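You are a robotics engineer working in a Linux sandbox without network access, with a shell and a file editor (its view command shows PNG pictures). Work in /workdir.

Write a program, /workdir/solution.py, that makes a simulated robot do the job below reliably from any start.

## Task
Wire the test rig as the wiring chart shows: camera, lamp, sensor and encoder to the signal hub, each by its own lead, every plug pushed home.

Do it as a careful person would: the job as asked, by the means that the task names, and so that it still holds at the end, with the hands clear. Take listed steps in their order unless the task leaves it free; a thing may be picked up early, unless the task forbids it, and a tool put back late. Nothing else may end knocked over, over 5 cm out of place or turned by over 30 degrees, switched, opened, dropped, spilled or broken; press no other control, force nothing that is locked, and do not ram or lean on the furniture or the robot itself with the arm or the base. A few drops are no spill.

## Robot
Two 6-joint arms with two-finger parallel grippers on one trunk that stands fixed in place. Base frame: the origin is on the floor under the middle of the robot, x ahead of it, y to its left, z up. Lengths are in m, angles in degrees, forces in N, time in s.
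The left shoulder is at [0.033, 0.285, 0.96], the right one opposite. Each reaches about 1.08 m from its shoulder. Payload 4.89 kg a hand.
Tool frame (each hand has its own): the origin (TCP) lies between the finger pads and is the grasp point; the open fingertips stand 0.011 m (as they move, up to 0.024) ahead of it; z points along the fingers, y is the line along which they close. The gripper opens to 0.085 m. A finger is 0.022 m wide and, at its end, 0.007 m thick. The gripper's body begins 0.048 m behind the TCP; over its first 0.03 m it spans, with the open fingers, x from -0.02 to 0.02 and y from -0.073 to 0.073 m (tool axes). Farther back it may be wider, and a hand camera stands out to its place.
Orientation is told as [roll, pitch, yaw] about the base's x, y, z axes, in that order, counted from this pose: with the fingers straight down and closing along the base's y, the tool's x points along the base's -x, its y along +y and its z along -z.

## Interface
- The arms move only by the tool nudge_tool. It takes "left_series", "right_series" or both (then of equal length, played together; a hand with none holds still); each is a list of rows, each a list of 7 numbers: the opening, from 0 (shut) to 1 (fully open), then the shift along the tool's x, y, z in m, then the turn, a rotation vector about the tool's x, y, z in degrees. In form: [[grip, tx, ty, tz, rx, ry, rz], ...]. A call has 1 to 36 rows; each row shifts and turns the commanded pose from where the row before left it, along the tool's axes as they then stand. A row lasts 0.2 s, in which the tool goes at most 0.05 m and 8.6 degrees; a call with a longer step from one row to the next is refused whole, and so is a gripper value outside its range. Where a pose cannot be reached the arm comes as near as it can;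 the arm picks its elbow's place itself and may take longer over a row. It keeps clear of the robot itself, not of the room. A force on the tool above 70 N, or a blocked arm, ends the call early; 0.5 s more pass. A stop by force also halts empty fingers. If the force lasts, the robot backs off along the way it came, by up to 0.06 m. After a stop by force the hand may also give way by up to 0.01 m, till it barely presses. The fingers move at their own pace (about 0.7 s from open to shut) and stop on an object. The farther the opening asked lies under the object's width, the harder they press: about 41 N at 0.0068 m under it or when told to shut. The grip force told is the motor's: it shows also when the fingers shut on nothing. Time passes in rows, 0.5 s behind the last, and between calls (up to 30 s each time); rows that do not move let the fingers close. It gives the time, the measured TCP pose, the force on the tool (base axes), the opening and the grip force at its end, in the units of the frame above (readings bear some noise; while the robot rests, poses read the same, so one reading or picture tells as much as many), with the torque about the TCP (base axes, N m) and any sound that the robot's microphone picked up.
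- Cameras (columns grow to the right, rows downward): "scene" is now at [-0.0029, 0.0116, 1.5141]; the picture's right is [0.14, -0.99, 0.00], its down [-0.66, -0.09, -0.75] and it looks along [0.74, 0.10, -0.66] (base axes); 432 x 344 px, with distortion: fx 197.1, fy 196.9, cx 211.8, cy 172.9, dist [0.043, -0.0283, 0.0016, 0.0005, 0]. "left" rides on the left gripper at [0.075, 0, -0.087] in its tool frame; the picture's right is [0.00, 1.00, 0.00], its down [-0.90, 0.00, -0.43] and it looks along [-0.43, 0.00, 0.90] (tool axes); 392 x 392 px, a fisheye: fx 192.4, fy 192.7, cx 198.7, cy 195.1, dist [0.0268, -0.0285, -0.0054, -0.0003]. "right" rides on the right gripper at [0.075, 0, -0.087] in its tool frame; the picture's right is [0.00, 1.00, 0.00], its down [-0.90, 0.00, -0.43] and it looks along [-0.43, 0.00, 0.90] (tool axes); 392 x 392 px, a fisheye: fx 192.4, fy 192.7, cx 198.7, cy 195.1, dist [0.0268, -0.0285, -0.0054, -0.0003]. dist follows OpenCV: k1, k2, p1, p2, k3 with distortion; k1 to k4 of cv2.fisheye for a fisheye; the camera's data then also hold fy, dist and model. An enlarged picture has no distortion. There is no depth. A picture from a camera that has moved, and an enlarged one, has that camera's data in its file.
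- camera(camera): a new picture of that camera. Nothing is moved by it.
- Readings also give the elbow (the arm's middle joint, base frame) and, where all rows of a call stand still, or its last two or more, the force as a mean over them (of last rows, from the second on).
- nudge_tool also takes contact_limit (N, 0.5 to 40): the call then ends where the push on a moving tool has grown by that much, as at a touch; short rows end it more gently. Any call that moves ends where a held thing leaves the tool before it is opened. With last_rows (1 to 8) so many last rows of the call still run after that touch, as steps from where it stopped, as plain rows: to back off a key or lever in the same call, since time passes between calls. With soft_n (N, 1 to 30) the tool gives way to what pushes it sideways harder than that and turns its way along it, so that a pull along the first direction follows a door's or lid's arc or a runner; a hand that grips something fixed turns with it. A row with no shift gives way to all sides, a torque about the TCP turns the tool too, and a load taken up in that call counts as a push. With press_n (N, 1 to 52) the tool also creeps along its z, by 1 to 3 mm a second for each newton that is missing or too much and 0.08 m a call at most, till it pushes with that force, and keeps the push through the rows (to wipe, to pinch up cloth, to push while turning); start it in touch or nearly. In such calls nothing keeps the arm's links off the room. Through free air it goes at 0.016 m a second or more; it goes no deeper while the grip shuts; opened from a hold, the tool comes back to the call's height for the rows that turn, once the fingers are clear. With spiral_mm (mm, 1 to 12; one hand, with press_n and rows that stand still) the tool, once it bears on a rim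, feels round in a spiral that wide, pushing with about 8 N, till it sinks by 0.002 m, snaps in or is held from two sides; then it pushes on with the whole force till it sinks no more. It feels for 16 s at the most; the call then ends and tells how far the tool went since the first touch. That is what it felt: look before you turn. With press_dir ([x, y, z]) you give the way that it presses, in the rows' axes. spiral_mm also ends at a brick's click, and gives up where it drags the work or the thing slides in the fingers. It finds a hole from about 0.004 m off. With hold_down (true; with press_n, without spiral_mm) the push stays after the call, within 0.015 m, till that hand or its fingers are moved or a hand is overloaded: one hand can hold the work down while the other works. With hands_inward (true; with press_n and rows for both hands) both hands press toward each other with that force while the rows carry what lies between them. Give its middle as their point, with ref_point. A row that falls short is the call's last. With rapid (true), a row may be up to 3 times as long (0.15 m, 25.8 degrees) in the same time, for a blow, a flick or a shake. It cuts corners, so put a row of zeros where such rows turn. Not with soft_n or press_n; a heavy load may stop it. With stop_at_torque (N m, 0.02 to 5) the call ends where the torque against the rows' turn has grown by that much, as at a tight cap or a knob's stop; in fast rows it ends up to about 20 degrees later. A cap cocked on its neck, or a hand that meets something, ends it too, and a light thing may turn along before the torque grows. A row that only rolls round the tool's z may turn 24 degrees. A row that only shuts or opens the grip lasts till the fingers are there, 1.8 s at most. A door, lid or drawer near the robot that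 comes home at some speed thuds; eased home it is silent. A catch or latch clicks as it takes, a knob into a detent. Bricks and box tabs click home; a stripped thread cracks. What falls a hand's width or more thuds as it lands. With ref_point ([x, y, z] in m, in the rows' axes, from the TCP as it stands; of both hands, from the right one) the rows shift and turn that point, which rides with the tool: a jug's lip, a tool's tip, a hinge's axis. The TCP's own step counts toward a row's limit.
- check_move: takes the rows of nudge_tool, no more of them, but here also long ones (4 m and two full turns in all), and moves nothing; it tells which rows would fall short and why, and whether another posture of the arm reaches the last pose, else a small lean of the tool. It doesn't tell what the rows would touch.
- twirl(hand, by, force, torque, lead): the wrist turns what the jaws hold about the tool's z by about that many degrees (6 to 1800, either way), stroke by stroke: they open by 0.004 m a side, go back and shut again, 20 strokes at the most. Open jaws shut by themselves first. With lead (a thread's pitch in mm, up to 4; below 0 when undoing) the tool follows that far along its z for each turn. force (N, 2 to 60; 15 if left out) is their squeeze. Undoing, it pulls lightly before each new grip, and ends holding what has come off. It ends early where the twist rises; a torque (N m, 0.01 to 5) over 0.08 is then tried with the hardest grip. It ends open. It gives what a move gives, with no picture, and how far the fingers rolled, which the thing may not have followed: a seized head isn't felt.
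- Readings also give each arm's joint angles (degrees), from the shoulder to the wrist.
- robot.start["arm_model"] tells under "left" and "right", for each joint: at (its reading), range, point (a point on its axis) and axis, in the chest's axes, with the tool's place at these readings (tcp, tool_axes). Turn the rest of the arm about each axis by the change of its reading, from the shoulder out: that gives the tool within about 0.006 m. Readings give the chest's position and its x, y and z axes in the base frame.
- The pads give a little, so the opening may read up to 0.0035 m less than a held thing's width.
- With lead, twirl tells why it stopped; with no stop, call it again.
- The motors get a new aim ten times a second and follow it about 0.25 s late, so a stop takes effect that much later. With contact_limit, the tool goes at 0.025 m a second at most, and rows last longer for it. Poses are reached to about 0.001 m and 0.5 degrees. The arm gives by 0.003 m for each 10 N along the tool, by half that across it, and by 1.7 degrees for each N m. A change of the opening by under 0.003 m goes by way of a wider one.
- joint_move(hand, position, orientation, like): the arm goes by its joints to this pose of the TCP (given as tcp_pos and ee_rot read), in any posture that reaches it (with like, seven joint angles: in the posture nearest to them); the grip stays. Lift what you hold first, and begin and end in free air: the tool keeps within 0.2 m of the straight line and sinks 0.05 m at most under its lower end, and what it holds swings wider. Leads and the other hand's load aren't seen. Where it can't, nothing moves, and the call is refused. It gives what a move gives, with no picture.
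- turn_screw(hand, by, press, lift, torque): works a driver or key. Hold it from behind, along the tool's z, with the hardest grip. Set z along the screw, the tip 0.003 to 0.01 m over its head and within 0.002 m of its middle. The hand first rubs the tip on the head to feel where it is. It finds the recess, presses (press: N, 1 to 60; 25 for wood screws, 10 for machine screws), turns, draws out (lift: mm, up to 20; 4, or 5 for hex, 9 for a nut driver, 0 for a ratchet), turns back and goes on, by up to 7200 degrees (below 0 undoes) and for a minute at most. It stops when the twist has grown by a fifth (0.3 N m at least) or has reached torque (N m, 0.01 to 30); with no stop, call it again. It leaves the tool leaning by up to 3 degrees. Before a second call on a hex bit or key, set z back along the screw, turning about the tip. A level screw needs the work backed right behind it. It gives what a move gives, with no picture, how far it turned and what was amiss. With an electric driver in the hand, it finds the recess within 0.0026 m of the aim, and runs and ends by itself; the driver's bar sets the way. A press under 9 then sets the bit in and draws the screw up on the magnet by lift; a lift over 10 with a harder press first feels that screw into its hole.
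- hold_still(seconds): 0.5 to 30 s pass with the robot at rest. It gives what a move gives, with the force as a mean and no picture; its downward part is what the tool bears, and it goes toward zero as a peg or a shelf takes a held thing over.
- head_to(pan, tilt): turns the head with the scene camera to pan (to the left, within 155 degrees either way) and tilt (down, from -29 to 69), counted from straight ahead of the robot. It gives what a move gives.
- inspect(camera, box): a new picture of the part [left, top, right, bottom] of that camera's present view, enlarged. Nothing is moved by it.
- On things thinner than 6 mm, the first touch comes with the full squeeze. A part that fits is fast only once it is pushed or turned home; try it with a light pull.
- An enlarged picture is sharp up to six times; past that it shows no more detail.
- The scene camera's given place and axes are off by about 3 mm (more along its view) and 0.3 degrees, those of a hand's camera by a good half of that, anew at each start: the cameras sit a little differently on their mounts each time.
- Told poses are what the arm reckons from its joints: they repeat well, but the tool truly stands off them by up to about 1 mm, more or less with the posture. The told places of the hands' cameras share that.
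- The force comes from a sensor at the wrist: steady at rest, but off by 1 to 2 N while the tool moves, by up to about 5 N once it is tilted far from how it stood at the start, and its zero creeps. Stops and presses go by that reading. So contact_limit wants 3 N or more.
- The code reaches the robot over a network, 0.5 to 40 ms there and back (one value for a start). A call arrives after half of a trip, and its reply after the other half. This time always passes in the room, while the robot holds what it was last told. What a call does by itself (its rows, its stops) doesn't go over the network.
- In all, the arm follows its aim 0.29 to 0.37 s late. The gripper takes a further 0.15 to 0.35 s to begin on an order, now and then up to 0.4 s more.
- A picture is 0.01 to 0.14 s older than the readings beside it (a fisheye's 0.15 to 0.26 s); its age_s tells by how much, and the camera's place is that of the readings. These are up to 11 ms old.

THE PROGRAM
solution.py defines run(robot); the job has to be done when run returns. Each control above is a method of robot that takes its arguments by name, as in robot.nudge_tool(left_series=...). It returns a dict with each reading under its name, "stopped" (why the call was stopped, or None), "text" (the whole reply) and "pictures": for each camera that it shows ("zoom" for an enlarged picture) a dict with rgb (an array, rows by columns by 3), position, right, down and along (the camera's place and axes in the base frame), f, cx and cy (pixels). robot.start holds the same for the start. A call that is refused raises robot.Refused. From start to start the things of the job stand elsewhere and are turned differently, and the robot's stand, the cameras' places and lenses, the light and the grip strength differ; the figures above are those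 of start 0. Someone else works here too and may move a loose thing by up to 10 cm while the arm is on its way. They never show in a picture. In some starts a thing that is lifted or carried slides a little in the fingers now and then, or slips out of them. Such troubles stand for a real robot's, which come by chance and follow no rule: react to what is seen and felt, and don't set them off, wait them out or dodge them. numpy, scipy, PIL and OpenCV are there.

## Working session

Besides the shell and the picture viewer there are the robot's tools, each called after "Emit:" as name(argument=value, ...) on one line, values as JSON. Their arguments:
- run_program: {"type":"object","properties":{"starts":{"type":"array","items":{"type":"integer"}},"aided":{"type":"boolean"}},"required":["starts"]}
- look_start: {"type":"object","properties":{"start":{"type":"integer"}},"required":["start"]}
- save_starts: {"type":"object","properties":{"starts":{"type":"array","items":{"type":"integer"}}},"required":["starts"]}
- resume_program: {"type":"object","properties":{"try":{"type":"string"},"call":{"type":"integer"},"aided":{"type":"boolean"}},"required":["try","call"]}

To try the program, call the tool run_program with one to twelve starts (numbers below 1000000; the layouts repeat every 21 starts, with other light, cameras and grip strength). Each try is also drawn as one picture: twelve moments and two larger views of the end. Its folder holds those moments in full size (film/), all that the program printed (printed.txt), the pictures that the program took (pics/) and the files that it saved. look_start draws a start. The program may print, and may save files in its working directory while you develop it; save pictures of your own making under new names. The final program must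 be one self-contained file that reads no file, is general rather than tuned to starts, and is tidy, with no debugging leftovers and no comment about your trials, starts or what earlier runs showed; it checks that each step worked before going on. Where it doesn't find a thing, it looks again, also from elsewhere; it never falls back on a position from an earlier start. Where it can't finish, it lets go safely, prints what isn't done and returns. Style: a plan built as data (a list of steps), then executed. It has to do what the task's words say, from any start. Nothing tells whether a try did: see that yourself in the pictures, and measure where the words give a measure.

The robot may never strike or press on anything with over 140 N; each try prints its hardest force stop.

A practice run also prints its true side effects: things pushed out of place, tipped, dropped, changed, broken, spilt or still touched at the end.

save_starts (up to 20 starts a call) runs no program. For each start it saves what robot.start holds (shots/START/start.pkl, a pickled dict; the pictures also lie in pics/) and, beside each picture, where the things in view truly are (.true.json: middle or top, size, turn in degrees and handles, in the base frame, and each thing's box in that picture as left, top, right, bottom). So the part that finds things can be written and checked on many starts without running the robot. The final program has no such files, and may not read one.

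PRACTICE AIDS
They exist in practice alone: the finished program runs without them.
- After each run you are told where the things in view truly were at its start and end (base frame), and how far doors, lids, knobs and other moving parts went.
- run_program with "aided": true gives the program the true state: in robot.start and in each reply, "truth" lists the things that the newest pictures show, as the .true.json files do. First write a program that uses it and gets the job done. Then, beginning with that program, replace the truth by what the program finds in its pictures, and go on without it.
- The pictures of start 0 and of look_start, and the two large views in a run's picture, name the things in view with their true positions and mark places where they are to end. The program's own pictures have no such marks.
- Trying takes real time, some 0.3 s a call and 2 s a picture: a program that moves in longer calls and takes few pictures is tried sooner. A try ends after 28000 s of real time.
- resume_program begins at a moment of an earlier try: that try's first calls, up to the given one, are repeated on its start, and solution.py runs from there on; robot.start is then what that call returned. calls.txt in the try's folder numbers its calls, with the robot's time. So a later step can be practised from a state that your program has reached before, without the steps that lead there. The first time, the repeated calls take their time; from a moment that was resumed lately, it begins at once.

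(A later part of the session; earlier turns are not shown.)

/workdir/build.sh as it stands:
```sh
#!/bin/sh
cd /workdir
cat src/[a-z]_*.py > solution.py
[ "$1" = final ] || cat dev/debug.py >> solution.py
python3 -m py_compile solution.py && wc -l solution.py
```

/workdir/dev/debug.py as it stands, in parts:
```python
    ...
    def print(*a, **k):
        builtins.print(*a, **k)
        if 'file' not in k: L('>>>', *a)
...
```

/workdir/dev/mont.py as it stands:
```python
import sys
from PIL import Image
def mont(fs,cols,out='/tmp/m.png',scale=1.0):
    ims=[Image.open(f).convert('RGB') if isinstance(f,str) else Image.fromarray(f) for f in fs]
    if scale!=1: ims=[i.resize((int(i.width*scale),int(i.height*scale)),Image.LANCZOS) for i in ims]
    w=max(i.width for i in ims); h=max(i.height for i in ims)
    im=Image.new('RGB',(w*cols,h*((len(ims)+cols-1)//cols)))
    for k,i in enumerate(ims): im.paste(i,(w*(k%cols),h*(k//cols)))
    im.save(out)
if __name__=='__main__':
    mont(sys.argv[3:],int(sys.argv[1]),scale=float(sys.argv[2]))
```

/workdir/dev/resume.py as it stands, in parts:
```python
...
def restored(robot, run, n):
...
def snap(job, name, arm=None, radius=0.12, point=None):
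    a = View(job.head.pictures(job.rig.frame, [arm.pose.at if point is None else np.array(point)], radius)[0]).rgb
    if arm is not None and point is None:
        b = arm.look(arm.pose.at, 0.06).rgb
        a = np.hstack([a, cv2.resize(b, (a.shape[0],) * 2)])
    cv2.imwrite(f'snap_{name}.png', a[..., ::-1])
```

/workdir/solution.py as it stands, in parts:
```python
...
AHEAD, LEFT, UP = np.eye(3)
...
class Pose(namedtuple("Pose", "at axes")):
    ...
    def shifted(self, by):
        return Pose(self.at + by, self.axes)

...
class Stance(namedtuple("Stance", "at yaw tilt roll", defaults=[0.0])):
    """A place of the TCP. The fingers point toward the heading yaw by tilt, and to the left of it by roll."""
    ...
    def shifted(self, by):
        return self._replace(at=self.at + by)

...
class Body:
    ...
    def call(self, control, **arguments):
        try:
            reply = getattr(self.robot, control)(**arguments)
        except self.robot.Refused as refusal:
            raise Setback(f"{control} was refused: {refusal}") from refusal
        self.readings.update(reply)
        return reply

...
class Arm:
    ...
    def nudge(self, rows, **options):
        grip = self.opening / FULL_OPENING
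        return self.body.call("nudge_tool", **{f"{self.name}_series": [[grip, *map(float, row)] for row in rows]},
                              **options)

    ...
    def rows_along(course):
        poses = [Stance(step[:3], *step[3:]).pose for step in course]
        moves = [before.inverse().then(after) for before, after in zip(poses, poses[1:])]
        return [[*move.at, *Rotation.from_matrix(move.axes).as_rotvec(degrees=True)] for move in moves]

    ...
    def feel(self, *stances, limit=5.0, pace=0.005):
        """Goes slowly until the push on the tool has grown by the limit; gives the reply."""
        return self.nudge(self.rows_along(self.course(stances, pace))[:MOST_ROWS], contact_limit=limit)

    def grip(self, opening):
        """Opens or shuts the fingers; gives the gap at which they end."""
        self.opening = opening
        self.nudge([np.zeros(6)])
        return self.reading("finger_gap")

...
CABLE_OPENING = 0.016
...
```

Emit:
run_program(starts=[649,632,633,639,644,641,643,646,642,647,645,636])

```text
start 649: the program ran to its end; ended at 896 s after 477 calls; force stops 0; side effects: none; picture: runs/030_start649/film.png
truly, at the start (base frame, m): blue lead middle [0.76, -0.357, 0.743]; blue plug middle [0.754, -0.229, 0.747], turned -167.0 degrees; blue plug middle [0.707, -0.24, 0.747], turned -167.0 degrees; yellow lead middle [0.772, -0.202, 0.744]; yellow plug middle [0.835, -0.094, 0.747], turned 156.0 degrees; yellow plug middle [0.791, -0.074, 0.747], turned 156.0 degrees; green lead middle [0.778, 0.191, 0.743]; green plug middle [0.782, 0.062, 0.747], turned 12.0 degrees; green plug middle [0.828, 0.072, 0.747], turned 12.0 degrees; red lead middle [0.757, 0.056, 0.744]; red plug middle [0.682, -0.047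, 0.747], turned -26.0 degrees; red plug middle [0.725, -0.067, 0.747], turned -26.0 degrees; wash bowl middle [0.75, 0.57, 0.938], turned 180.0 degrees
truly, at the end (base frame, m): blue lead middle [0.749, 0.128, 0.761]; blue plug middle [0.859, 0.225, 0.77], turned 6.0 degrees; blue plug middle [0.859, 0.04, 0.77], turned 90.0 degrees; yellow lead middle [0.746, 0.016, 0.761]; yellow plug middle [0.859, -0.06, 0.77], turned 90.0 degrees; yellow plug middle [0.859, 0.134, 0.77], turned 91.0 degrees; green lead middle [0.751, -0.114, 0.766]; green plug middle [0.859, -0.01, 0.77], turned 90.0 degrees; green plug middle [0.859, -0.205, 0.77], turned 90.0 degrees; red lead middle [0.752, -0.22, 0.757]; red plug middle [0.859, -0.295, 0.77], turned -109.0 degrees; red plug middle [0.859, -0.11, 0.77], turned -90.0 degrees; wash bowl middle [0.75, 0.57, 0.938], turned 180.0 degrees
setback: the fingers shut to 0.0213 m, not on the blue plug alone
all leads are connected as the chart shows

start 632: the program ran to its end; ended at 535 s after 300 calls; force stops 0; side effects: none; picture: runs/030_start632/film.png
truly, at the start (base frame, m): blue lead middle [0.71, -0.076, 0.743]; blue plug middle [0.769, 0.038, 0.747], turned 163.0 degrees; blue plug middle [0.723, 0.052, 0.747], turned 163.0 degrees; yellow lead middle [0.823, -0.186, 0.743]; yellow plug middle [0.829, -0.056, 0.747], turned -167.0 degrees; yellow plug middle [0.782, -0.066, 0.747], turned -167.0 degrees; green lead middle [0.765, 0.306, 0.745]; green plug middle [0.777, 0.175, 0.747], turned 17.0 degrees; green plug middle [0.826, 0.196, 0.747], turned 13.0 degrees; red lead middle [0.744, 0.354, 0.744]; red plug middle [0.683, 0.239, 0.747], turned -15.0 degrees; red plug middle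 [0.731, 0.227, 0.747], turned -18.0 degrees; wash bowl middle [0.75, 0.67, 0.938], turned 180.0 degrees
truly, at the end (base frame, m): blue lead middle [0.74, 0.235, 0.754]; blue plug middle [0.859, 0.14, 0.77], turned 90.0 degrees; blue plug middle [0.859, 0.325, 0.77], turned 90.0 degrees; yellow lead middle [0.741, 0.14, 0.754]; yellow plug middle [0.859, 0.04, 0.77], turned 90.0 degrees; yellow plug middle [0.859, 0.235, 0.77], turned 90.0 degrees; green lead middle [0.741, -0.005, 0.754]; green plug middle [0.859, -0.105, 0.77], turned 90.0 degrees; green plug middle [0.859, 0.09, 0.77], turned 90.0 degrees; red lead middle [0.739, -0.104, 0.757]; red plug middle [0.859, -0.195, 0.77], turned 90.0 degrees; red plug middle [0.859, -0.01, 0.77], turned 148.0 degrees; wash bowl middle [0.75, 0.67, 0.938], turned 180.0 degrees
all leads are connected as the chart shows

start 633: the program ran to its end; ended at 521 s after 285 calls; force stops 0; side effects: none; picture: runs/030_start633/film.png
truly, at the start (base frame, m): blue lead middle [0.715, -0.139, 0.743]; blue plug middle [0.723, -0.007, 0.747], turned -150.0 degrees; blue plug middle [0.681, -0.031, 0.747], turned -150.0 degrees; yellow lead middle [0.764, -0.285, 0.743]; yellow plug middle [0.791, -0.159, 0.747], turned 179.0 degrees; yellow plug middle [0.743, -0.158, 0.747], turned 179.0 degrees; green lead middle [0.689, 0.199, 0.743]; green plug middle [0.725, 0.082, 0.747], turned 35.0 degrees; green plug middle [0.773, 0.095, 0.747], turned 27.0 degrees; red lead middle [0.606, 0.236, 0.742]; red plug middle [0.669, 0.125, 0.747], turned 40.0 degrees; red plug middle [0.706, 0.155, 0.747], turned 38.0 degrees
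truly, at the end (base frame, m): blue lead middle [0.696, 0.206, 0.755]; blue plug middle [0.809, 0.09, 0.77], turned 88.0 degrees; blue plug middle [0.809, 0.274, 0.77], turned 91.0 degrees; yellow lead middle [0.691, 0.082, 0.756]; yellow plug middle [0.809, -0.01, 0.77], turned 90.0 degrees; yellow plug middle [0.809, 0.185, 0.77], turned 90.0 degrees; green lead middle [0.691, -0.055, 0.754]; green plug middle [0.809, -0.155, 0.77], turned 90.0 degrees; green plug middle [0.809, 0.04, 0.77], turned 90.0 degrees; red lead middle [0.689, -0.151, 0.754]; red plug middle [0.809, -0.245, 0.77], turned 90.0 degrees; red plug middle [0.809, -0.06, 0.77], turned 90.0 degrees; wash bowl middle [0.7, 0.62, 0.938], turned 180.0 degrees
all leads are connected as the chart shows

start 639: the program ran to its end; ended at 552 s after 311 calls; force stops 0; side effects: none; picture: runs/030_start639/film.png
truly, at the start (base frame, m): blue lead middle [0.676, -0.124, 0.743]; blue plug middle [0.673, 0.005, 0.747], turned -167.0 degrees; blue plug middle [0.625, -0.005, 0.747], turned -167.0 degrees; yellow lead middle [0.738, -0.237, 0.744]; yellow plug middle [0.771, -0.111, 0.747], turned 176.0 degrees; yellow plug middle [0.714, -0.11, 0.75], turned 176.0 degrees; green lead middle [0.765, 0.208, 0.744]; green plug middle [0.736, 0.087, 0.747], turned -11.0 degrees; green plug middle [0.783, 0.078, 0.747], turned -11.0 degrees; red lead middle [0.744, 0.291, 0.743]; red plug middle [0.666, 0.188, 0.747], turned -27.0 degrees; red plug middle [0.709, 0.167, 0.747], turned -27.0 degrees; wash bowl middle [0.7, 0.62, 0.938], turned 180.0 degrees
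truly, at the end (base frame, m): blue lead middle [0.69, 0.182, 0.753]; blue plug middle [0.809, 0.09, 0.77], turned 90.0 degrees; blue plug middle [0.809, 0.275, 0.77], turned 90.0 degrees; yellow lead middle [0.69, 0.085, 0.753]; yellow plug middle [0.809, -0.01, 0.77], turned 90.0 degrees; yellow plug middle [0.809, 0.185, 0.77], turned 90.0 degrees; green lead middle [0.691, -0.066, 0.754]; green plug middle [0.809, -0.155, 0.77], turned 90.0 degrees; green plug middle [0.809, 0.04, 0.77], turned 90.0 degrees; red lead middle [0.692, -0.161, 0.754]; red plug middle [0.809, -0.245, 0.77], turned 90.0 degrees; red plug middle [0.809, -0.06, 0.77], turned 90.0 degrees; wash bowl middle [0.7, 0.62, 0.938], turned 180.0 degrees
setback: a lead lies over the green plug
all leads are connected as the chart shows

start 644: the program ran to its end; ended at 523 s after 306 calls; force stops 0; side effects: green lead a on the floor; green lead b on the floor; picture: runs/030_start644/film.png
truly, at the start (base frame, m): blue lead middle [0.683, -0.192, 0.743]; blue plug middle [0.686, -0.063, 0.747], turned -171.0 degrees; blue plug middle [0.639, -0.071, 0.747], turned -171.0 degrees; yellow lead middle [0.76, -0.139, 0.743]; yellow plug middle [0.776, -0.011, 0.747], turned -176.0 degrees; yellow plug middle [0.728, -0.014, 0.747], turned -176.0 degrees; green lead middle [0.703, 0.277, 0.743]; green plug middle [0.732, 0.152, 0.747], turned 24.0 degrees; green plug middle [0.776, 0.171, 0.747], turned 24.0 degrees; red lead middle [0.714, 0.188, 0.748]; red plug middle [0.637, 0.087, 0.747], turned -26.0 degrees; red plug middle [0.681, 0.066, 0.747], turned -26.0 degrees; wash bowl middle [0.7, 0.62, 0.938], turned 180.0 degrees
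truly, at the end (base frame, m): blue lead middle [0.698, 0.176, 0.766]; blue plug middle [0.809, 0.274, 0.77], turned 91.0 degrees; blue plug middle [0.809, 0.09, 0.77], turned -132.0 degrees; yellow lead middle [0.69, 0.086, 0.754]; yellow plug middle [0.809, -0.01, 0.77], turned 90.0 degrees; yellow plug middle [0.809, 0.185, 0.77], turned 90.0 degrees; green lead middle [0.549, 0.017, 0.003]; green plug middle [0.524, -0.105, 0.007], turned 24.0 degrees; green plug middle [0.645, -0.098, 0.008], turned 22.0 degrees; red lead middle [0.691, -0.141, 0.756]; red plug middle [0.809, -0.245, 0.77], turned 90.0 degrees; red plug middle [0.809, -0.06, 0.77], turned 90.0 degrees; wash bowl middle [0.7, 0.62, 0.938], turned 180.0 degrees
not done: the green lead

start 641: the program ran to its end; ended at 556 s after 312 calls; force stops 0; side effects: none; picture: runs/030_start641/film.png
truly, at the start (base frame, m): blue lead middle [0.711, -0.115, 0.744]; blue plug middle [0.701, 0.013, 0.747], turned -164.0 degrees; blue plug middle [0.655, 0.0, 0.747], turned -164.0 degrees; yellow lead middle [0.757, -0.185, 0.743]; yellow plug middle [0.784, -0.059, 0.747], turned 179.0 degrees; yellow plug middle [0.736, -0.058, 0.747], turned 179.0 degrees; green lead middle [0.749, 0.263, 0.743]; green plug middle [0.745, 0.134, 0.747], turned 9.0 degrees; green plug middle [0.793, 0.142, 0.747], turned 9.0 degrees; red lead middle [0.651, 0.298, 0.743]; red plug middle [0.622, 0.172, 0.747], turned -2.0 degrees; red plug middle [0.67, 0.17, 0.747], turned -2.0 degrees; wash bowl middle [0.7, 0.62, 0.938], turned 180.0 degrees
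truly, at the end (base frame, m): blue lead middle [0.692, 0.172, 0.758]; blue plug middle [0.809, 0.089, 0.77], turned 91.0 degrees; blue plug middle [0.809, 0.275, 0.77], turned 90.0 degrees; yellow lead middle [0.69, 0.087, 0.755]; yellow plug middle [0.809, -0.01, 0.77], turned 90.0 degrees; yellow plug middle [0.809, 0.184, 0.77], turned 91.0 degrees; green lead middle [0.701, -0.073, 0.764]; green plug middle [0.809, 0.04, 0.77], turned 90.0 degrees; green plug middle [0.809, -0.155, 0.77], turned -174.0 degrees; red lead middle [0.691, -0.134, 0.767]; red plug middle [0.809, -0.245, 0.77], turned 90.0 degrees; red plug middle [0.809, -0.06, 0.77], turned 90.0 degrees; wash bowl middle [0.7, 0.62, 0.938], turned 180.0 degrees
all leads are connected as the chart shows

start 643: the program ran to its end; ended at 546 s after 304 calls; force stops 0; side effects: none; picture: runs/030_start643/film.png
truly, at the start (base frame, m): blue lead middle [0.754, -0.076, 0.744]; blue plug middle [0.791, 0.045, 0.747], turned 156.0 degrees; yellow lead middle [0.767, -0.197, 0.743]; yellow plug middle [0.798, -0.072, 0.747], turned 177.0 degrees; yellow plug middle [0.75, -0.069, 0.747], turned 177.0 degrees; green lead middle [0.831, 0.298, 0.743]; green plug middle [0.794, 0.176, 0.747], turned -11.0 degrees; green plug middle [0.841, 0.168, 0.747], turned -11.0 degrees; red lead middle [0.68, 0.175, 0.743]; red plug middle [0.665, 0.047, 0.747], turned 4.0 degrees; red plug middle [0.713, 0.051, 0.747], turned 4.0 degrees
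truly, at the end (base frame, m): blue lead middle [0.74, 0.187, 0.756]; blue plug middle [0.859, 0.09, 0.771], turned 90.0 degrees; blue plug middle [0.859, 0.275, 0.77], turned 90.0 degrees; yellow lead middle [0.743, 0.072, 0.756]; yellow plug middle [0.859, -0.01, 0.77], turned 115.0 degrees; yellow plug middle [0.859, 0.184, 0.77], turned 91.0 degrees; green lead middle [0.741, -0.067, 0.756]; green plug middle [0.859, -0.155, 0.77], turned 90.0 degrees; green plug middle [0.859, 0.039, 0.77], turned 90.0 degrees; red lead middle [0.739, -0.153, 0.755]; red plug middle [0.859, -0.245, 0.77], turned 90.0 degrees; red plug middle [0.859, -0.06, 0.77], turned 90.0 degrees; wash bowl middle [0.75, 0.62, 0.938], turned 180.0 degrees
all leads are connected as the chart shows

start 646: the program ran to its end; ended at 526 s after 299 calls; force stops 0; side effects: none; picture: runs/030_start646/film.png
truly, at the start (base frame, m): blue lead middle [0.697, -0.086, 0.743]; blue plug middle [0.771, 0.019, 0.747], turned 156.0 degrees; blue plug middle [0.727, 0.039, 0.747], turned 156.0 degrees; yellow lead middle [0.731, -0.221, 0.743]; yellow plug middle [0.759, -0.096, 0.747], turned 178.0 degrees; yellow plug middle [0.711, -0.094, 0.747], turned 178.0 degrees; green lead middle [0.738, 0.281, 0.743]; green plug middle [0.728, 0.153, 0.747], turned 6.0 degrees; green plug middle [0.776, 0.158, 0.747], turned 6.0 degrees; red lead middle [0.651, 0.25, 0.743]; red plug middle [0.62, 0.125, 0.747], turned -3.0 degrees; red plug middle [0.668, 0.123, 0.747], turned -3.0 degrees; wash bowl middle [0.7, 0.62, 0.938], turned 180.0 degrees
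truly, at the end (base frame, m): blue lead middle [0.69, 0.186, 0.754]; blue plug middle [0.809, 0.09, 0.77], turned 90.0 degrees; blue plug middle [0.809, 0.275, 0.77], turned 90.0 degrees; yellow lead middle [0.69, 0.087, 0.754]; yellow plug middle [0.809, -0.01, 0.77], turned 90.0 degrees; yellow plug middle [0.809, 0.184, 0.77], turned 90.0 degrees; green lead middle [0.69, -0.055, 0.753]; green plug middle [0.809, -0.155, 0.77], turned 90.0 degrees; green plug middle [0.809, 0.04, 0.77], turned 90.0 degrees; red lead middle [0.689, -0.15, 0.755]; red plug middle [0.809, -0.245, 0.77], turned 90.0 degrees; red plug middle [0.809, -0.06, 0.77], turned 90.0 degrees; wash bowl middle [0.7, 0.62, 0.938], turned 180.0 degrees
all leads are connected as the chart shows

start 642: the program ran to its end; ended at 618 s after 330 calls; force stops 0; side effects: none; picture: runs/030_start642/film.png
truly, at the start (base frame, m): blue lead middle [0.733, -0.142, 0.743]; blue plug middle [0.749, -0.012, 0.747], turned -171.0 degrees; blue plug middle [0.702, -0.02, 0.747], turned -171.0 degrees; yellow lead middle [0.822, -0.209, 0.743]; yellow plug middle [0.816, -0.08, 0.747], turned -166.0 degrees; yellow plug middle [0.769, -0.091, 0.747], turned -166.0 degrees; green lead middle [0.829, 0.161, 0.744]; green plug middle [0.763, 0.058, 0.747], turned -33.0 degrees; green plug middle [0.803, 0.032, 0.747], turned -33.0 degrees; red lead middle [0.785, 0.242, 0.743]; red plug middle [0.687, 0.158, 0.747], turned -38.0 degrees; red plug middle [0.725, 0.128, 0.747], turned -38.0 degrees; wash bowl middle [0.75, 0.67, 0.938], turned 180.0 degrees
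truly, at the end (base frame, m): blue lead middle [0.74, 0.241, 0.755]; blue plug middle [0.859, 0.14, 0.771], turned 90.0 degrees; blue plug middle [0.859, 0.325, 0.77], turned 90.0 degrees; yellow lead middle [0.747, 0.162, 0.764]; yellow plug middle [0.859, 0.04, 0.77], turned 88.0 degrees; yellow plug middle [0.859, 0.235, 0.77], turned 89.0 degrees; green lead middle [0.753, -0.026, 0.771]; green plug middle [0.859, -0.105, 0.77], turned 97.0 degrees; green plug middle [0.859, 0.09, 0.77], turned -90.0 degrees; red lead middle [0.772, -0.111, 0.779]; red plug middle [0.858, -0.195, 0.771], turned 90.0 degrees; red plug middle [0.859, -0.01, 0.77], turned 24.0 degrees; wash bowl middle [0.75, 0.67, 0.938], turned 180.0 degrees
setback: a lead lies over the green plug
all leads are connected as the chart shows

start 647: the program ran to its end; ended at 599 s after 335 calls; force stops 0; side effects: none; picture: runs/030_start647/film.png
truly, at the start (base frame, m): blue lead middle [0.751, -0.074, 0.743]; blue plug middle [0.767, 0.055, 0.747], turned -171.0 degrees; blue plug middle [0.72, 0.048, 0.747], turned -171.0 degrees; yellow lead middle [0.839, -0.166, 0.743]; yellow plug middle [0.84, -0.034, 0.747], turned -159.0 degrees; yellow plug middle [0.795, -0.051, 0.747], turned -159.0 degrees; green lead middle [0.81, 0.273, 0.745]; green plug middle [0.793, 0.151, 0.748], turned 6.0 degrees; green plug middle [0.839, 0.143, 0.747], turned 4.0 degrees; red lead middle [0.78, 0.272, 0.743]; red plug middle [0.704, 0.169, 0.747], turned -26.0 degrees; red plug middle [0.746, 0.148, 0.747], turned -21.0 degrees; wash bowl middle [0.75, 0.67, 0.938], turned 180.0 degrees
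truly, at the end (base frame, m): blue lead middle [0.744, 0.257, 0.762]; blue plug middle [0.858, 0.141, 0.77], turned 88.0 degrees; blue plug middle [0.859, 0.325, 0.77], turned 90.0 degrees; yellow lead middle [0.741, 0.143, 0.755]; yellow plug middle [0.859, 0.04, 0.77], turned 90.0 degrees; yellow plug middle [0.859, 0.235, 0.77], turned 90.0 degrees; green lead middle [0.746, -0.023, 0.764]; green plug middle [0.859, -0.105, 0.77], turned 90.0 degrees; green plug middle [0.859, 0.09, 0.77], turned -90.0 degrees; red lead middle [0.74, -0.096, 0.754]; red plug middle [0.859, -0.195, 0.77], turned 90.0 degrees; red plug middle [0.858, -0.01, 0.769], turned 90.0 degrees; wash bowl middle [0.75, 0.67, 0.938], turned 180.0 degrees
all leads are connected as the chart shows

start 645: the program ran to its end; ended at 575 s after 320 calls; force stops 0; side effects: none; picture: runs/030_start645/film.png
truly, at the start (base frame, m): blue lead middle [0.623, -0.104, 0.743]; blue plug middle [0.708, -0.007, 0.747], turned 149.0 degrees; blue plug middle [0.666, 0.017, 0.747], turned 149.0 degrees; yellow lead middle [0.708, -0.224, 0.743]; yellow plug middle [0.755, -0.104, 0.747], turned 170.0 degrees; yellow plug middle [0.708, -0.095, 0.747], turned 170.0 degrees; green lead middle [0.754, 0.243, 0.745]; green plug middle [0.745, 0.116, 0.747], turned 7.0 degrees; green plug middle [0.795, 0.118, 0.747], turned 7.0 degrees; red lead middle [0.715, 0.258, 0.743]; red plug middle [0.633, 0.16, 0.747], turned -29.0 degrees; red plug middle [0.676, 0.136, 0.747], turned -25.0 degrees; wash bowl middle [0.7, 0.62, 0.938], turned 180.0 degrees
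truly, at the end (base frame, m): blue lead middle [0.69, 0.173, 0.755]; blue plug middle [0.809, 0.09, 0.77], turned 90.0 degrees; blue plug middle [0.809, 0.275, 0.77], turned 90.0 degrees; yellow lead middle [0.69, 0.087, 0.754]; yellow plug middle [0.809, -0.01, 0.77], turned 90.0 degrees; yellow plug middle [0.809, 0.185, 0.77], turned 90.0 degrees; green lead middle [0.696, -0.037, 0.756]; green plug middle [0.809, -0.155, 0.77], turned 163.0 degrees; green plug middle [0.809, 0.04, 0.77], turned 32.0 degrees; red lead middle [0.689, -0.148, 0.754]; red plug middle [0.809, -0.245, 0.77], turned 90.0 degrees; red plug middle [0.809, -0.06, 0.77], turned 90.0 degrees; wash bowl middle [0.7, 0.62, 0.938], turned 180.0 degrees
all leads are connected as the chart shows

start 636: the program ran to its end; ended at 507 s after 287 calls; force stops 0; side effects: none; picture: runs/030_start636/film.png
truly, at the start (base frame, m): blue lead middle [0.729, -0.122, 0.743]; blue plug middle [0.78, -0.002, 0.747], turned -166.0 degrees; blue plug middle [0.734, -0.014, 0.747], turned -166.0 degrees; yellow lead middle [0.789, -0.31, 0.743]; yellow plug middle [0.766, -0.18, 0.747], turned -147.0 degrees; yellow plug middle [0.726, -0.206, 0.747], turned -147.0 degrees; green lead middle [0.735, 0.205, 0.743]; green plug middle [0.734, 0.076, 0.747], turned 10.0 degrees; green plug middle [0.781, 0.084, 0.747], turned 10.0 degrees; red lead middle [0.631, 0.175, 0.743]; red plug middle [0.635, 0.046, 0.747], turned 13.0 degrees; red plug middle [0.682, 0.056, 0.747], turned 13.0 degrees; wash bowl middle [0.7, 0.57, 0.938], turned 180.0 degrees
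truly, at the end (base frame, m): blue lead middle [0.694, 0.153, 0.753]; blue plug middle [0.809, 0.04, 0.77], turned 90.0 degrees; blue plug middle [0.809, 0.225, 0.77], turned 90.0 degrees; yellow lead middle [0.692, 0.046, 0.753]; yellow plug middle [0.809, -0.06, 0.77], turned 90.0 degrees; yellow plug middle [0.809, 0.135, 0.77], turned 90.0 degrees; green lead middle [0.69, -0.109, 0.754]; green plug middle [0.809, -0.205, 0.77], turned 90.0 degrees; green plug middle [0.809, -0.01, 0.77], turned 90.0 degrees; red lead middle [0.69, -0.195, 0.754]; red plug middle [0.809, -0.295, 0.77], turned 90.0 degrees; red plug middle [0.809, -0.11, 0.77], turned 90.0 degrees; wash bowl middle [0.7, 0.57, 0.938], turned 180.0 degrees
all leads are connected as the chart shows
```

```bash
cd /workdir; dev/steps.sh 030_start644; python3 dev/t_near.py 030; python3 dev/mont.py 3 0.55 $(ls runs/030_start644/map*.png | head -12)
```

```text
030_start644
#28 blue plug l (-138,-76|100) c0.00 land(-108,279) plug>2
#49 blue plug l (-14,75|0) c0.00 PULL [pop] land(-146,-3) plug>0
#70 blue plug l (-179,4|-60) c0.00 plug>2
#88 yellow plug l (-97,-27|92) c0.00 land(-110,-21) plug>1
#109 blue plug l (-15,259|0) c0.00 seat>0
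#123 yellow plug l (-136,7|-28) c0.00 plug>4
#141 green cable l (-155,342|11) c0.01 land(-133,-75) [thud, thud left hand out of reach, approached as far as the arm can: row 5 (row 5: joint 3 at its end (1 is at the shoulder); short by 0.001 m and 5.0 degrees)] HANDLOOK HANDLOOK HANDLOOK HANDLOOK
#185 red plug l (-142,51|-108) c0.00 land(-110,-266) plug>5
#206 red plug r (-147,-152|4) c0.00 plug>7
#224 blue plug l (-14,75|0) c0.00 seat>2
#238 blue plug l (-15,260|0) c0.00 seat>0
#252 yellow plug l (-14,-24|0) c0.00 seat>4
#266 yellow plug l (-14,170|0) c0.00 seat>1 HANDLOOK HANDLOOK HANDLOOK HANDLOOK !not done: the green lead
030_start632 L2 #106 green(c)->red 204 x-135
030_start633 L3 #106 green(p)->red 119 x-170
030_start636 L6 
030_start639 L9 
030_start641 L11 #28 blue(p)->yellow 79 x-136
030_start642 L12 
030_start643 L13 
030_start644 L14 
030_start645 L15 
030_start646 L16 #28 blue(p)->yellow 109 x-77
030_start647 L17 
030_start649 L19 #28 blue(p)->yellow 70 x-117; #67 own yellow x-192; #110 green(p)->red 118 x-143; #221 blue(p)->green 130 x-132; #221 blue(p)->red 72 x-171; #269 green(p)->blue 100 x-83; #350 own blue x-228
```

View /tmp/m.png

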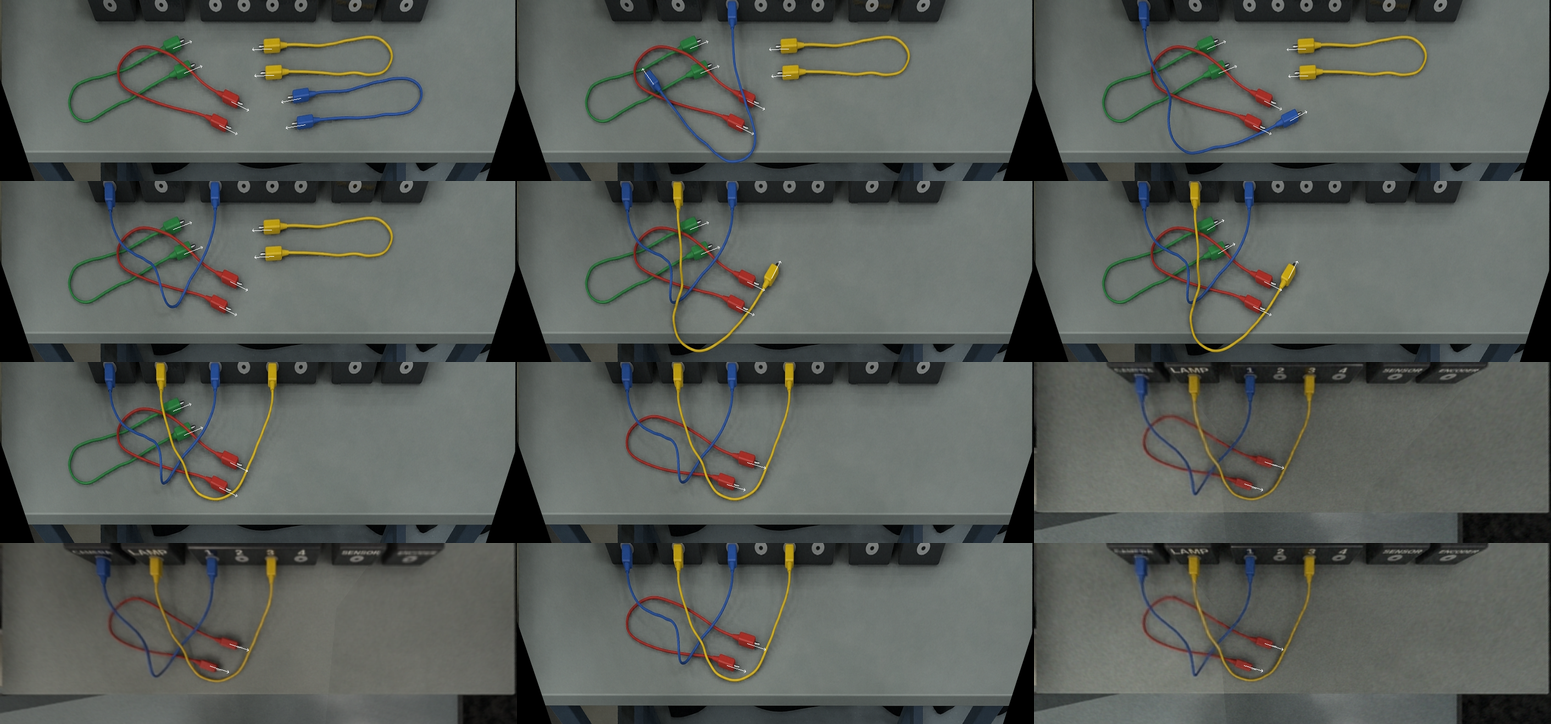

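```bash
cd /workdir; awk '/^#141 t=/,/#159 stock/' runs/030_start644/log.txt | cut -c1-330 | head -30; sed -n 141,160p runs/030_start644/calls.txt | tr '\n' ';'; python3 - <<'EOF'
import glob
D='/workdir/runs/030_start644'
ins=[int(l.split()[0]) for l in open(D+'/calls.txt') if 'inspect' in l]
z=sorted(glob.glob(D+'/pics/*_zoom.png'))
print([(n,f[-12:]) for n,f in zip(ins,z) if 141<n<160])
open('/tmp/l.txt','w').write(' '.join(f for n,f in zip(ins,z) if 141<n<157))
EOF
ls runs/030_start644/film; python3 dev/mont.py 4 0.8 $(cat /tmp/l.txt)
```

```text
#141 t=260.9 grip_cable green Hold(c=0.01 left P([-155.7, 342.5, 2.0],[0.0, 0.0, 11.0]) t=0)
      #146 left S([-155.1, 342.3, 21.7],17.2,0.1) F[0.2, 0.6, -0.4] gap 0.0033 
#146 t=270.6 lift_cable left green [S([-94.1, 392.6, 73.1],11.0,9.8,-2), S([-90.0, 392.5, 311.0],11.0,0.0)] 0.23750000000000002
#148 t=277.0 lay_cable left [S([-133.0, -7.0, 296.0],180.0,-0.0), S([-133.0, -27.0, 261.0],180.0,-0.0), S([-133.0, -131.5, 199.2],180.0,-0.0), S([-133.0, -219.4, 118.5],180.0,-0.0), S([-135.7, -291.5, 31.1],180.0,-6.7,7)] 0.23750000000000002
#151 t=291.9 append [-133.0, -75.0, 7.5]
      #152 left S([-135.5, -291.5, 30.8],-180.3,-6.6,7) F[-0.3, 0.6, -0.5] gap 0.0165 
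      #154 left S([-137.4, -290.0, 165.0],-180.0,-4.7,5) F[-0.4, 0.3, 0.1] gap 0.0161 heard: thud, thud left hand out of reach, approached as far as the arm can: row 5 (row 5: joint 3 at its end (1 is at the shoulder); short by 0.001 m and 5.0 degrees) 
#159 stock front -0.237
141 261.0 s inspect;142 265.6 s nudge_tool;143 265.7 s inspect;144 268.3 s nudge_tool;145 269.4 s nudge_tool;146 270.6 s nudge_tool;147 277.0 s nudge_tool;148 277.0 s inspect;149 284.5 s nudge_tool;150 290.5 s nudge_tool;151 291.9 s nudge_tool;152 293.1 s nudge_tool;153 294.2 s nudge_tool;154 295.8 s nudge_tool;155 295.8 s inspect;156 302.1 s nudge_tool;157 302.1 s inspect;158 302.2 s inspect;159 302.2 s inspect;160 306.4 s nudge_tool;[(143, '172_zoom.png'), (148, '178_zoom.png'), (155, '186_zoom.png'), (157, '189_zoom.png'), (158, '190_zoom.png'), (159, '191_zoom.png')]
00_0s.png
01_18s.png
02_46s.png
03_78s.png
04_100s.png
05_134s.png
06_171s.png
07_222s.png
08_284s.png
09_359s.png
10_443s.png
11_523s.png
```

View /tmp/m.png

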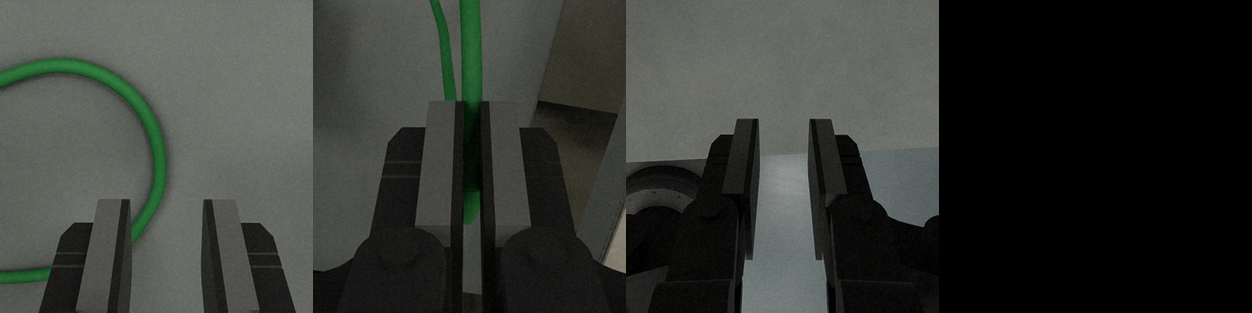

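```bash
cd /workdir; cat > /tmp/exp.py <<'EOF'
def run(robot):
    job = restored(robot, '030_start644', 141)
    arm = job.arms[0]; arm.opening = 0.0
    S = lambda p, y, t, r=0: Stance(np.array(p) / 1000, y, t, r)
    way = [S([-133.0, -7.0, 296.0],180.0,-0.0), S([-133.0, -27.0, 261.0],180.0,-0.0), S([-133.0, -131.5, 199.2],180.0,-0.0), S([-133.0, -219.4, 118.5],180.0,-0.0), S([-135.7, -291.5, 31.1],180.0,-6.7,7)]
    P = np.array([-0.14, -0.1, 0.08])
    snap(job, 'a', point=P, radius=0.3)
    spread = 5
    course = arm.course(way[1:-1] + [way[-1].shifted(0.017 * UP)], 0.018)
    part = np.pad(course, ((spread - 1,) * 2, (0, 0)), "edge")
    rows = arm.rows_along(sliding_window_view(part, spread, axis=0).mean(-1))
    for i in range(0, len(rows), 6):
        r = arm.nudge(rows[i:i + 6])
        snap(job, f'b{i:02d}', point=P, radius=0.3)
    arm.feel(way[-1]); snap(job, 'c', point=P, radius=0.3)
    arm.grip(CABLE_OPENING); snap(job, 'd', point=P, radius=0.3)
EOF
./build.sh && cat dev/resume.py /tmp/exp.py >> solution.py
```

```text
1668 solution.py
```

Emit:
resume_program(try="030_start644", call=149)

```text
start 644: the program ran to its end; ended at 297 s after 16 calls; force stops 0; side effects: none; picture: runs/031_start644/film.png
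truly, at the start (base frame, m): blue lead middle [0.683, -0.192, 0.743]; blue plug middle [0.686, -0.063, 0.747], turned -171.0 degrees; blue plug middle [0.639, -0.071, 0.747], turned -171.0 degrees; yellow lead middle [0.76, -0.139, 0.743]; yellow plug middle [0.776, -0.011, 0.747], turned -176.0 degrees; yellow plug middle [0.728, -0.014, 0.747], turned -176.0 degrees; green lead middle [0.703, 0.277, 0.743]; green plug middle [0.732, 0.152, 0.747], turned 24.0 degrees; green plug middle [0.776, 0.171, 0.747], turned 24.0 degrees; red lead middle [0.714, 0.188, 0.748]; red plug middle [0.637, 0.087, 0.747], turned -26.0 degrees; red plug middle [0.681, 0.066, 0.747], turned -26.0 degrees; wash bowl middle [0.7, 0.62, 0.938], turned 180.0 degrees
truly, at the end (base frame, m): blue lead middle [0.701, 0.179, 0.768]; blue plug middle [0.809, 0.275, 0.77], turned 90.0 degrees; blue plug middle [0.809, 0.09, 0.77], turned -135.0 degrees; yellow lead middle [0.69, 0.088, 0.755]; yellow plug middle [0.809, -0.01, 0.77], turned 90.0 degrees; yellow plug middle [0.809, 0.185, 0.77], turned 90.0 degrees; green lead middle [0.685, -0.198, 0.743]; green plug middle [0.72, -0.07, 0.747], turned 180.0 degrees; green plug middle [0.653, -0.073, 0.747], turned 178.0 degrees; red lead middle [0.708, 0.202, 0.745]; red plug middle [0.643, 0.104, 0.747], turned -20.0 degrees; red plug middle [0.683, 0.067, 0.747], turned -18.0 degrees
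```

```bash
cd /workdir; ./build.sh; python3 dev/mont.py 4 0.9 runs/031_start644/snap_*.png
```

```text
1668 solution.py
```

View /tmp/m.png

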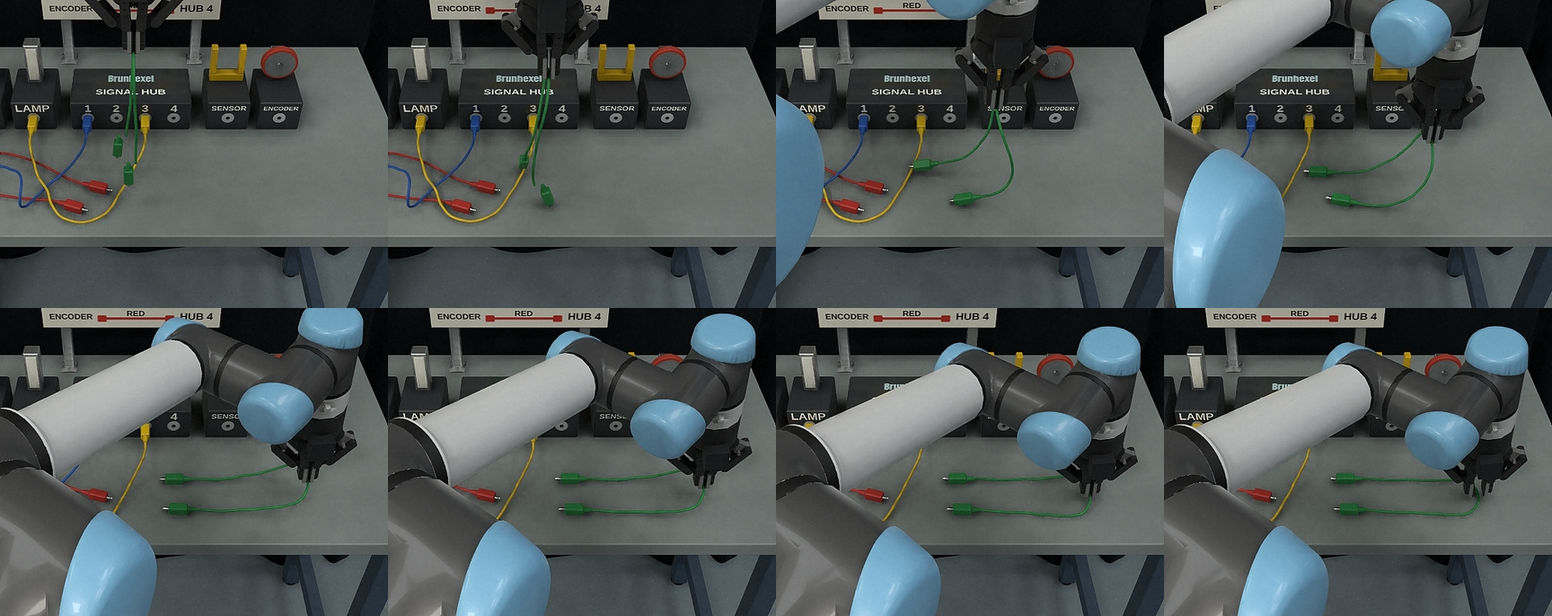

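```bash
cd /workdir; cat > /tmp/exp.py <<'EOF'
def run(robot):
    job = restored(robot, '030_start644', 141)
    arm = job.arms[0]; arm.opening = 0.0
    P = np.array([-0.18, -0.15, 0.03])
    snap(job, 'a', point=P, radius=0.3)
    cv2.imwrite('snap_b.png', job.body.call('camera', camera='left')['pictures']['left']['rgb'][..., ::-1])
    cv2.imwrite('snap_c.png', job.body.call('camera', camera='right')['pictures']['right']['rgb'][..., ::-1])
EOF
./build.sh && cat dev/resume.py /tmp/exp.py >> solution.py
```

```text
1668 solution.py
```

Emit:
resume_program(try="030_start644", call=150)

```text
start 644: the program ran to its end; ended at 292 s after 4 calls; force stops 0; side effects: green lead is still touched; picture: runs/032_start644/film.png
truly, at the start (base frame, m): blue lead middle [0.683, -0.192, 0.743]; blue plug middle [0.686, -0.063, 0.747], turned -171.0 degrees; blue plug middle [0.639, -0.071, 0.747], turned -171.0 degrees; yellow lead middle [0.76, -0.139, 0.743]; yellow plug middle [0.776, -0.011, 0.747], turned -176.0 degrees; yellow plug middle [0.728, -0.014, 0.747], turned -176.0 degrees; green lead middle [0.703, 0.277, 0.743]; green plug middle [0.732, 0.152, 0.747], turned 24.0 degrees; green plug middle [0.776, 0.171, 0.747], turned 24.0 degrees; red lead middle [0.714, 0.188, 0.748]; red plug middle [0.637, 0.087, 0.747], turned -26.0 degrees; red plug middle [0.681, 0.066, 0.747], turned -26.0 degrees; wash bowl middle [0.7, 0.62, 0.938], turned 180.0 degrees
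truly, at the end (base frame, m): blue lead middle [0.701, 0.179, 0.768]; yellow lead middle [0.69, 0.088, 0.755]; yellow plug middle [0.809, -0.01, 0.77], turned 90.0 degrees; green lead middle [0.657, -0.231, 0.741]; green plug middle [0.711, -0.072, 0.747], turned -177.0 degrees; green plug middle [0.548, -0.271, 0.628], turned -117.0 degrees; red lead middle [0.708, 0.202, 0.745]; red plug middle [0.643, 0.104, 0.747], turned -20.0 degrees; red plug middle [0.683, 0.067, 0.747], turned -18.0 degrees
```

```bash
cd /workdir; ./build.sh; python3 dev/mont.py 4 1.0 runs/032_start644/snap_*.png runs/030_start644/film/08*
```

```text
1668 solution.py
```

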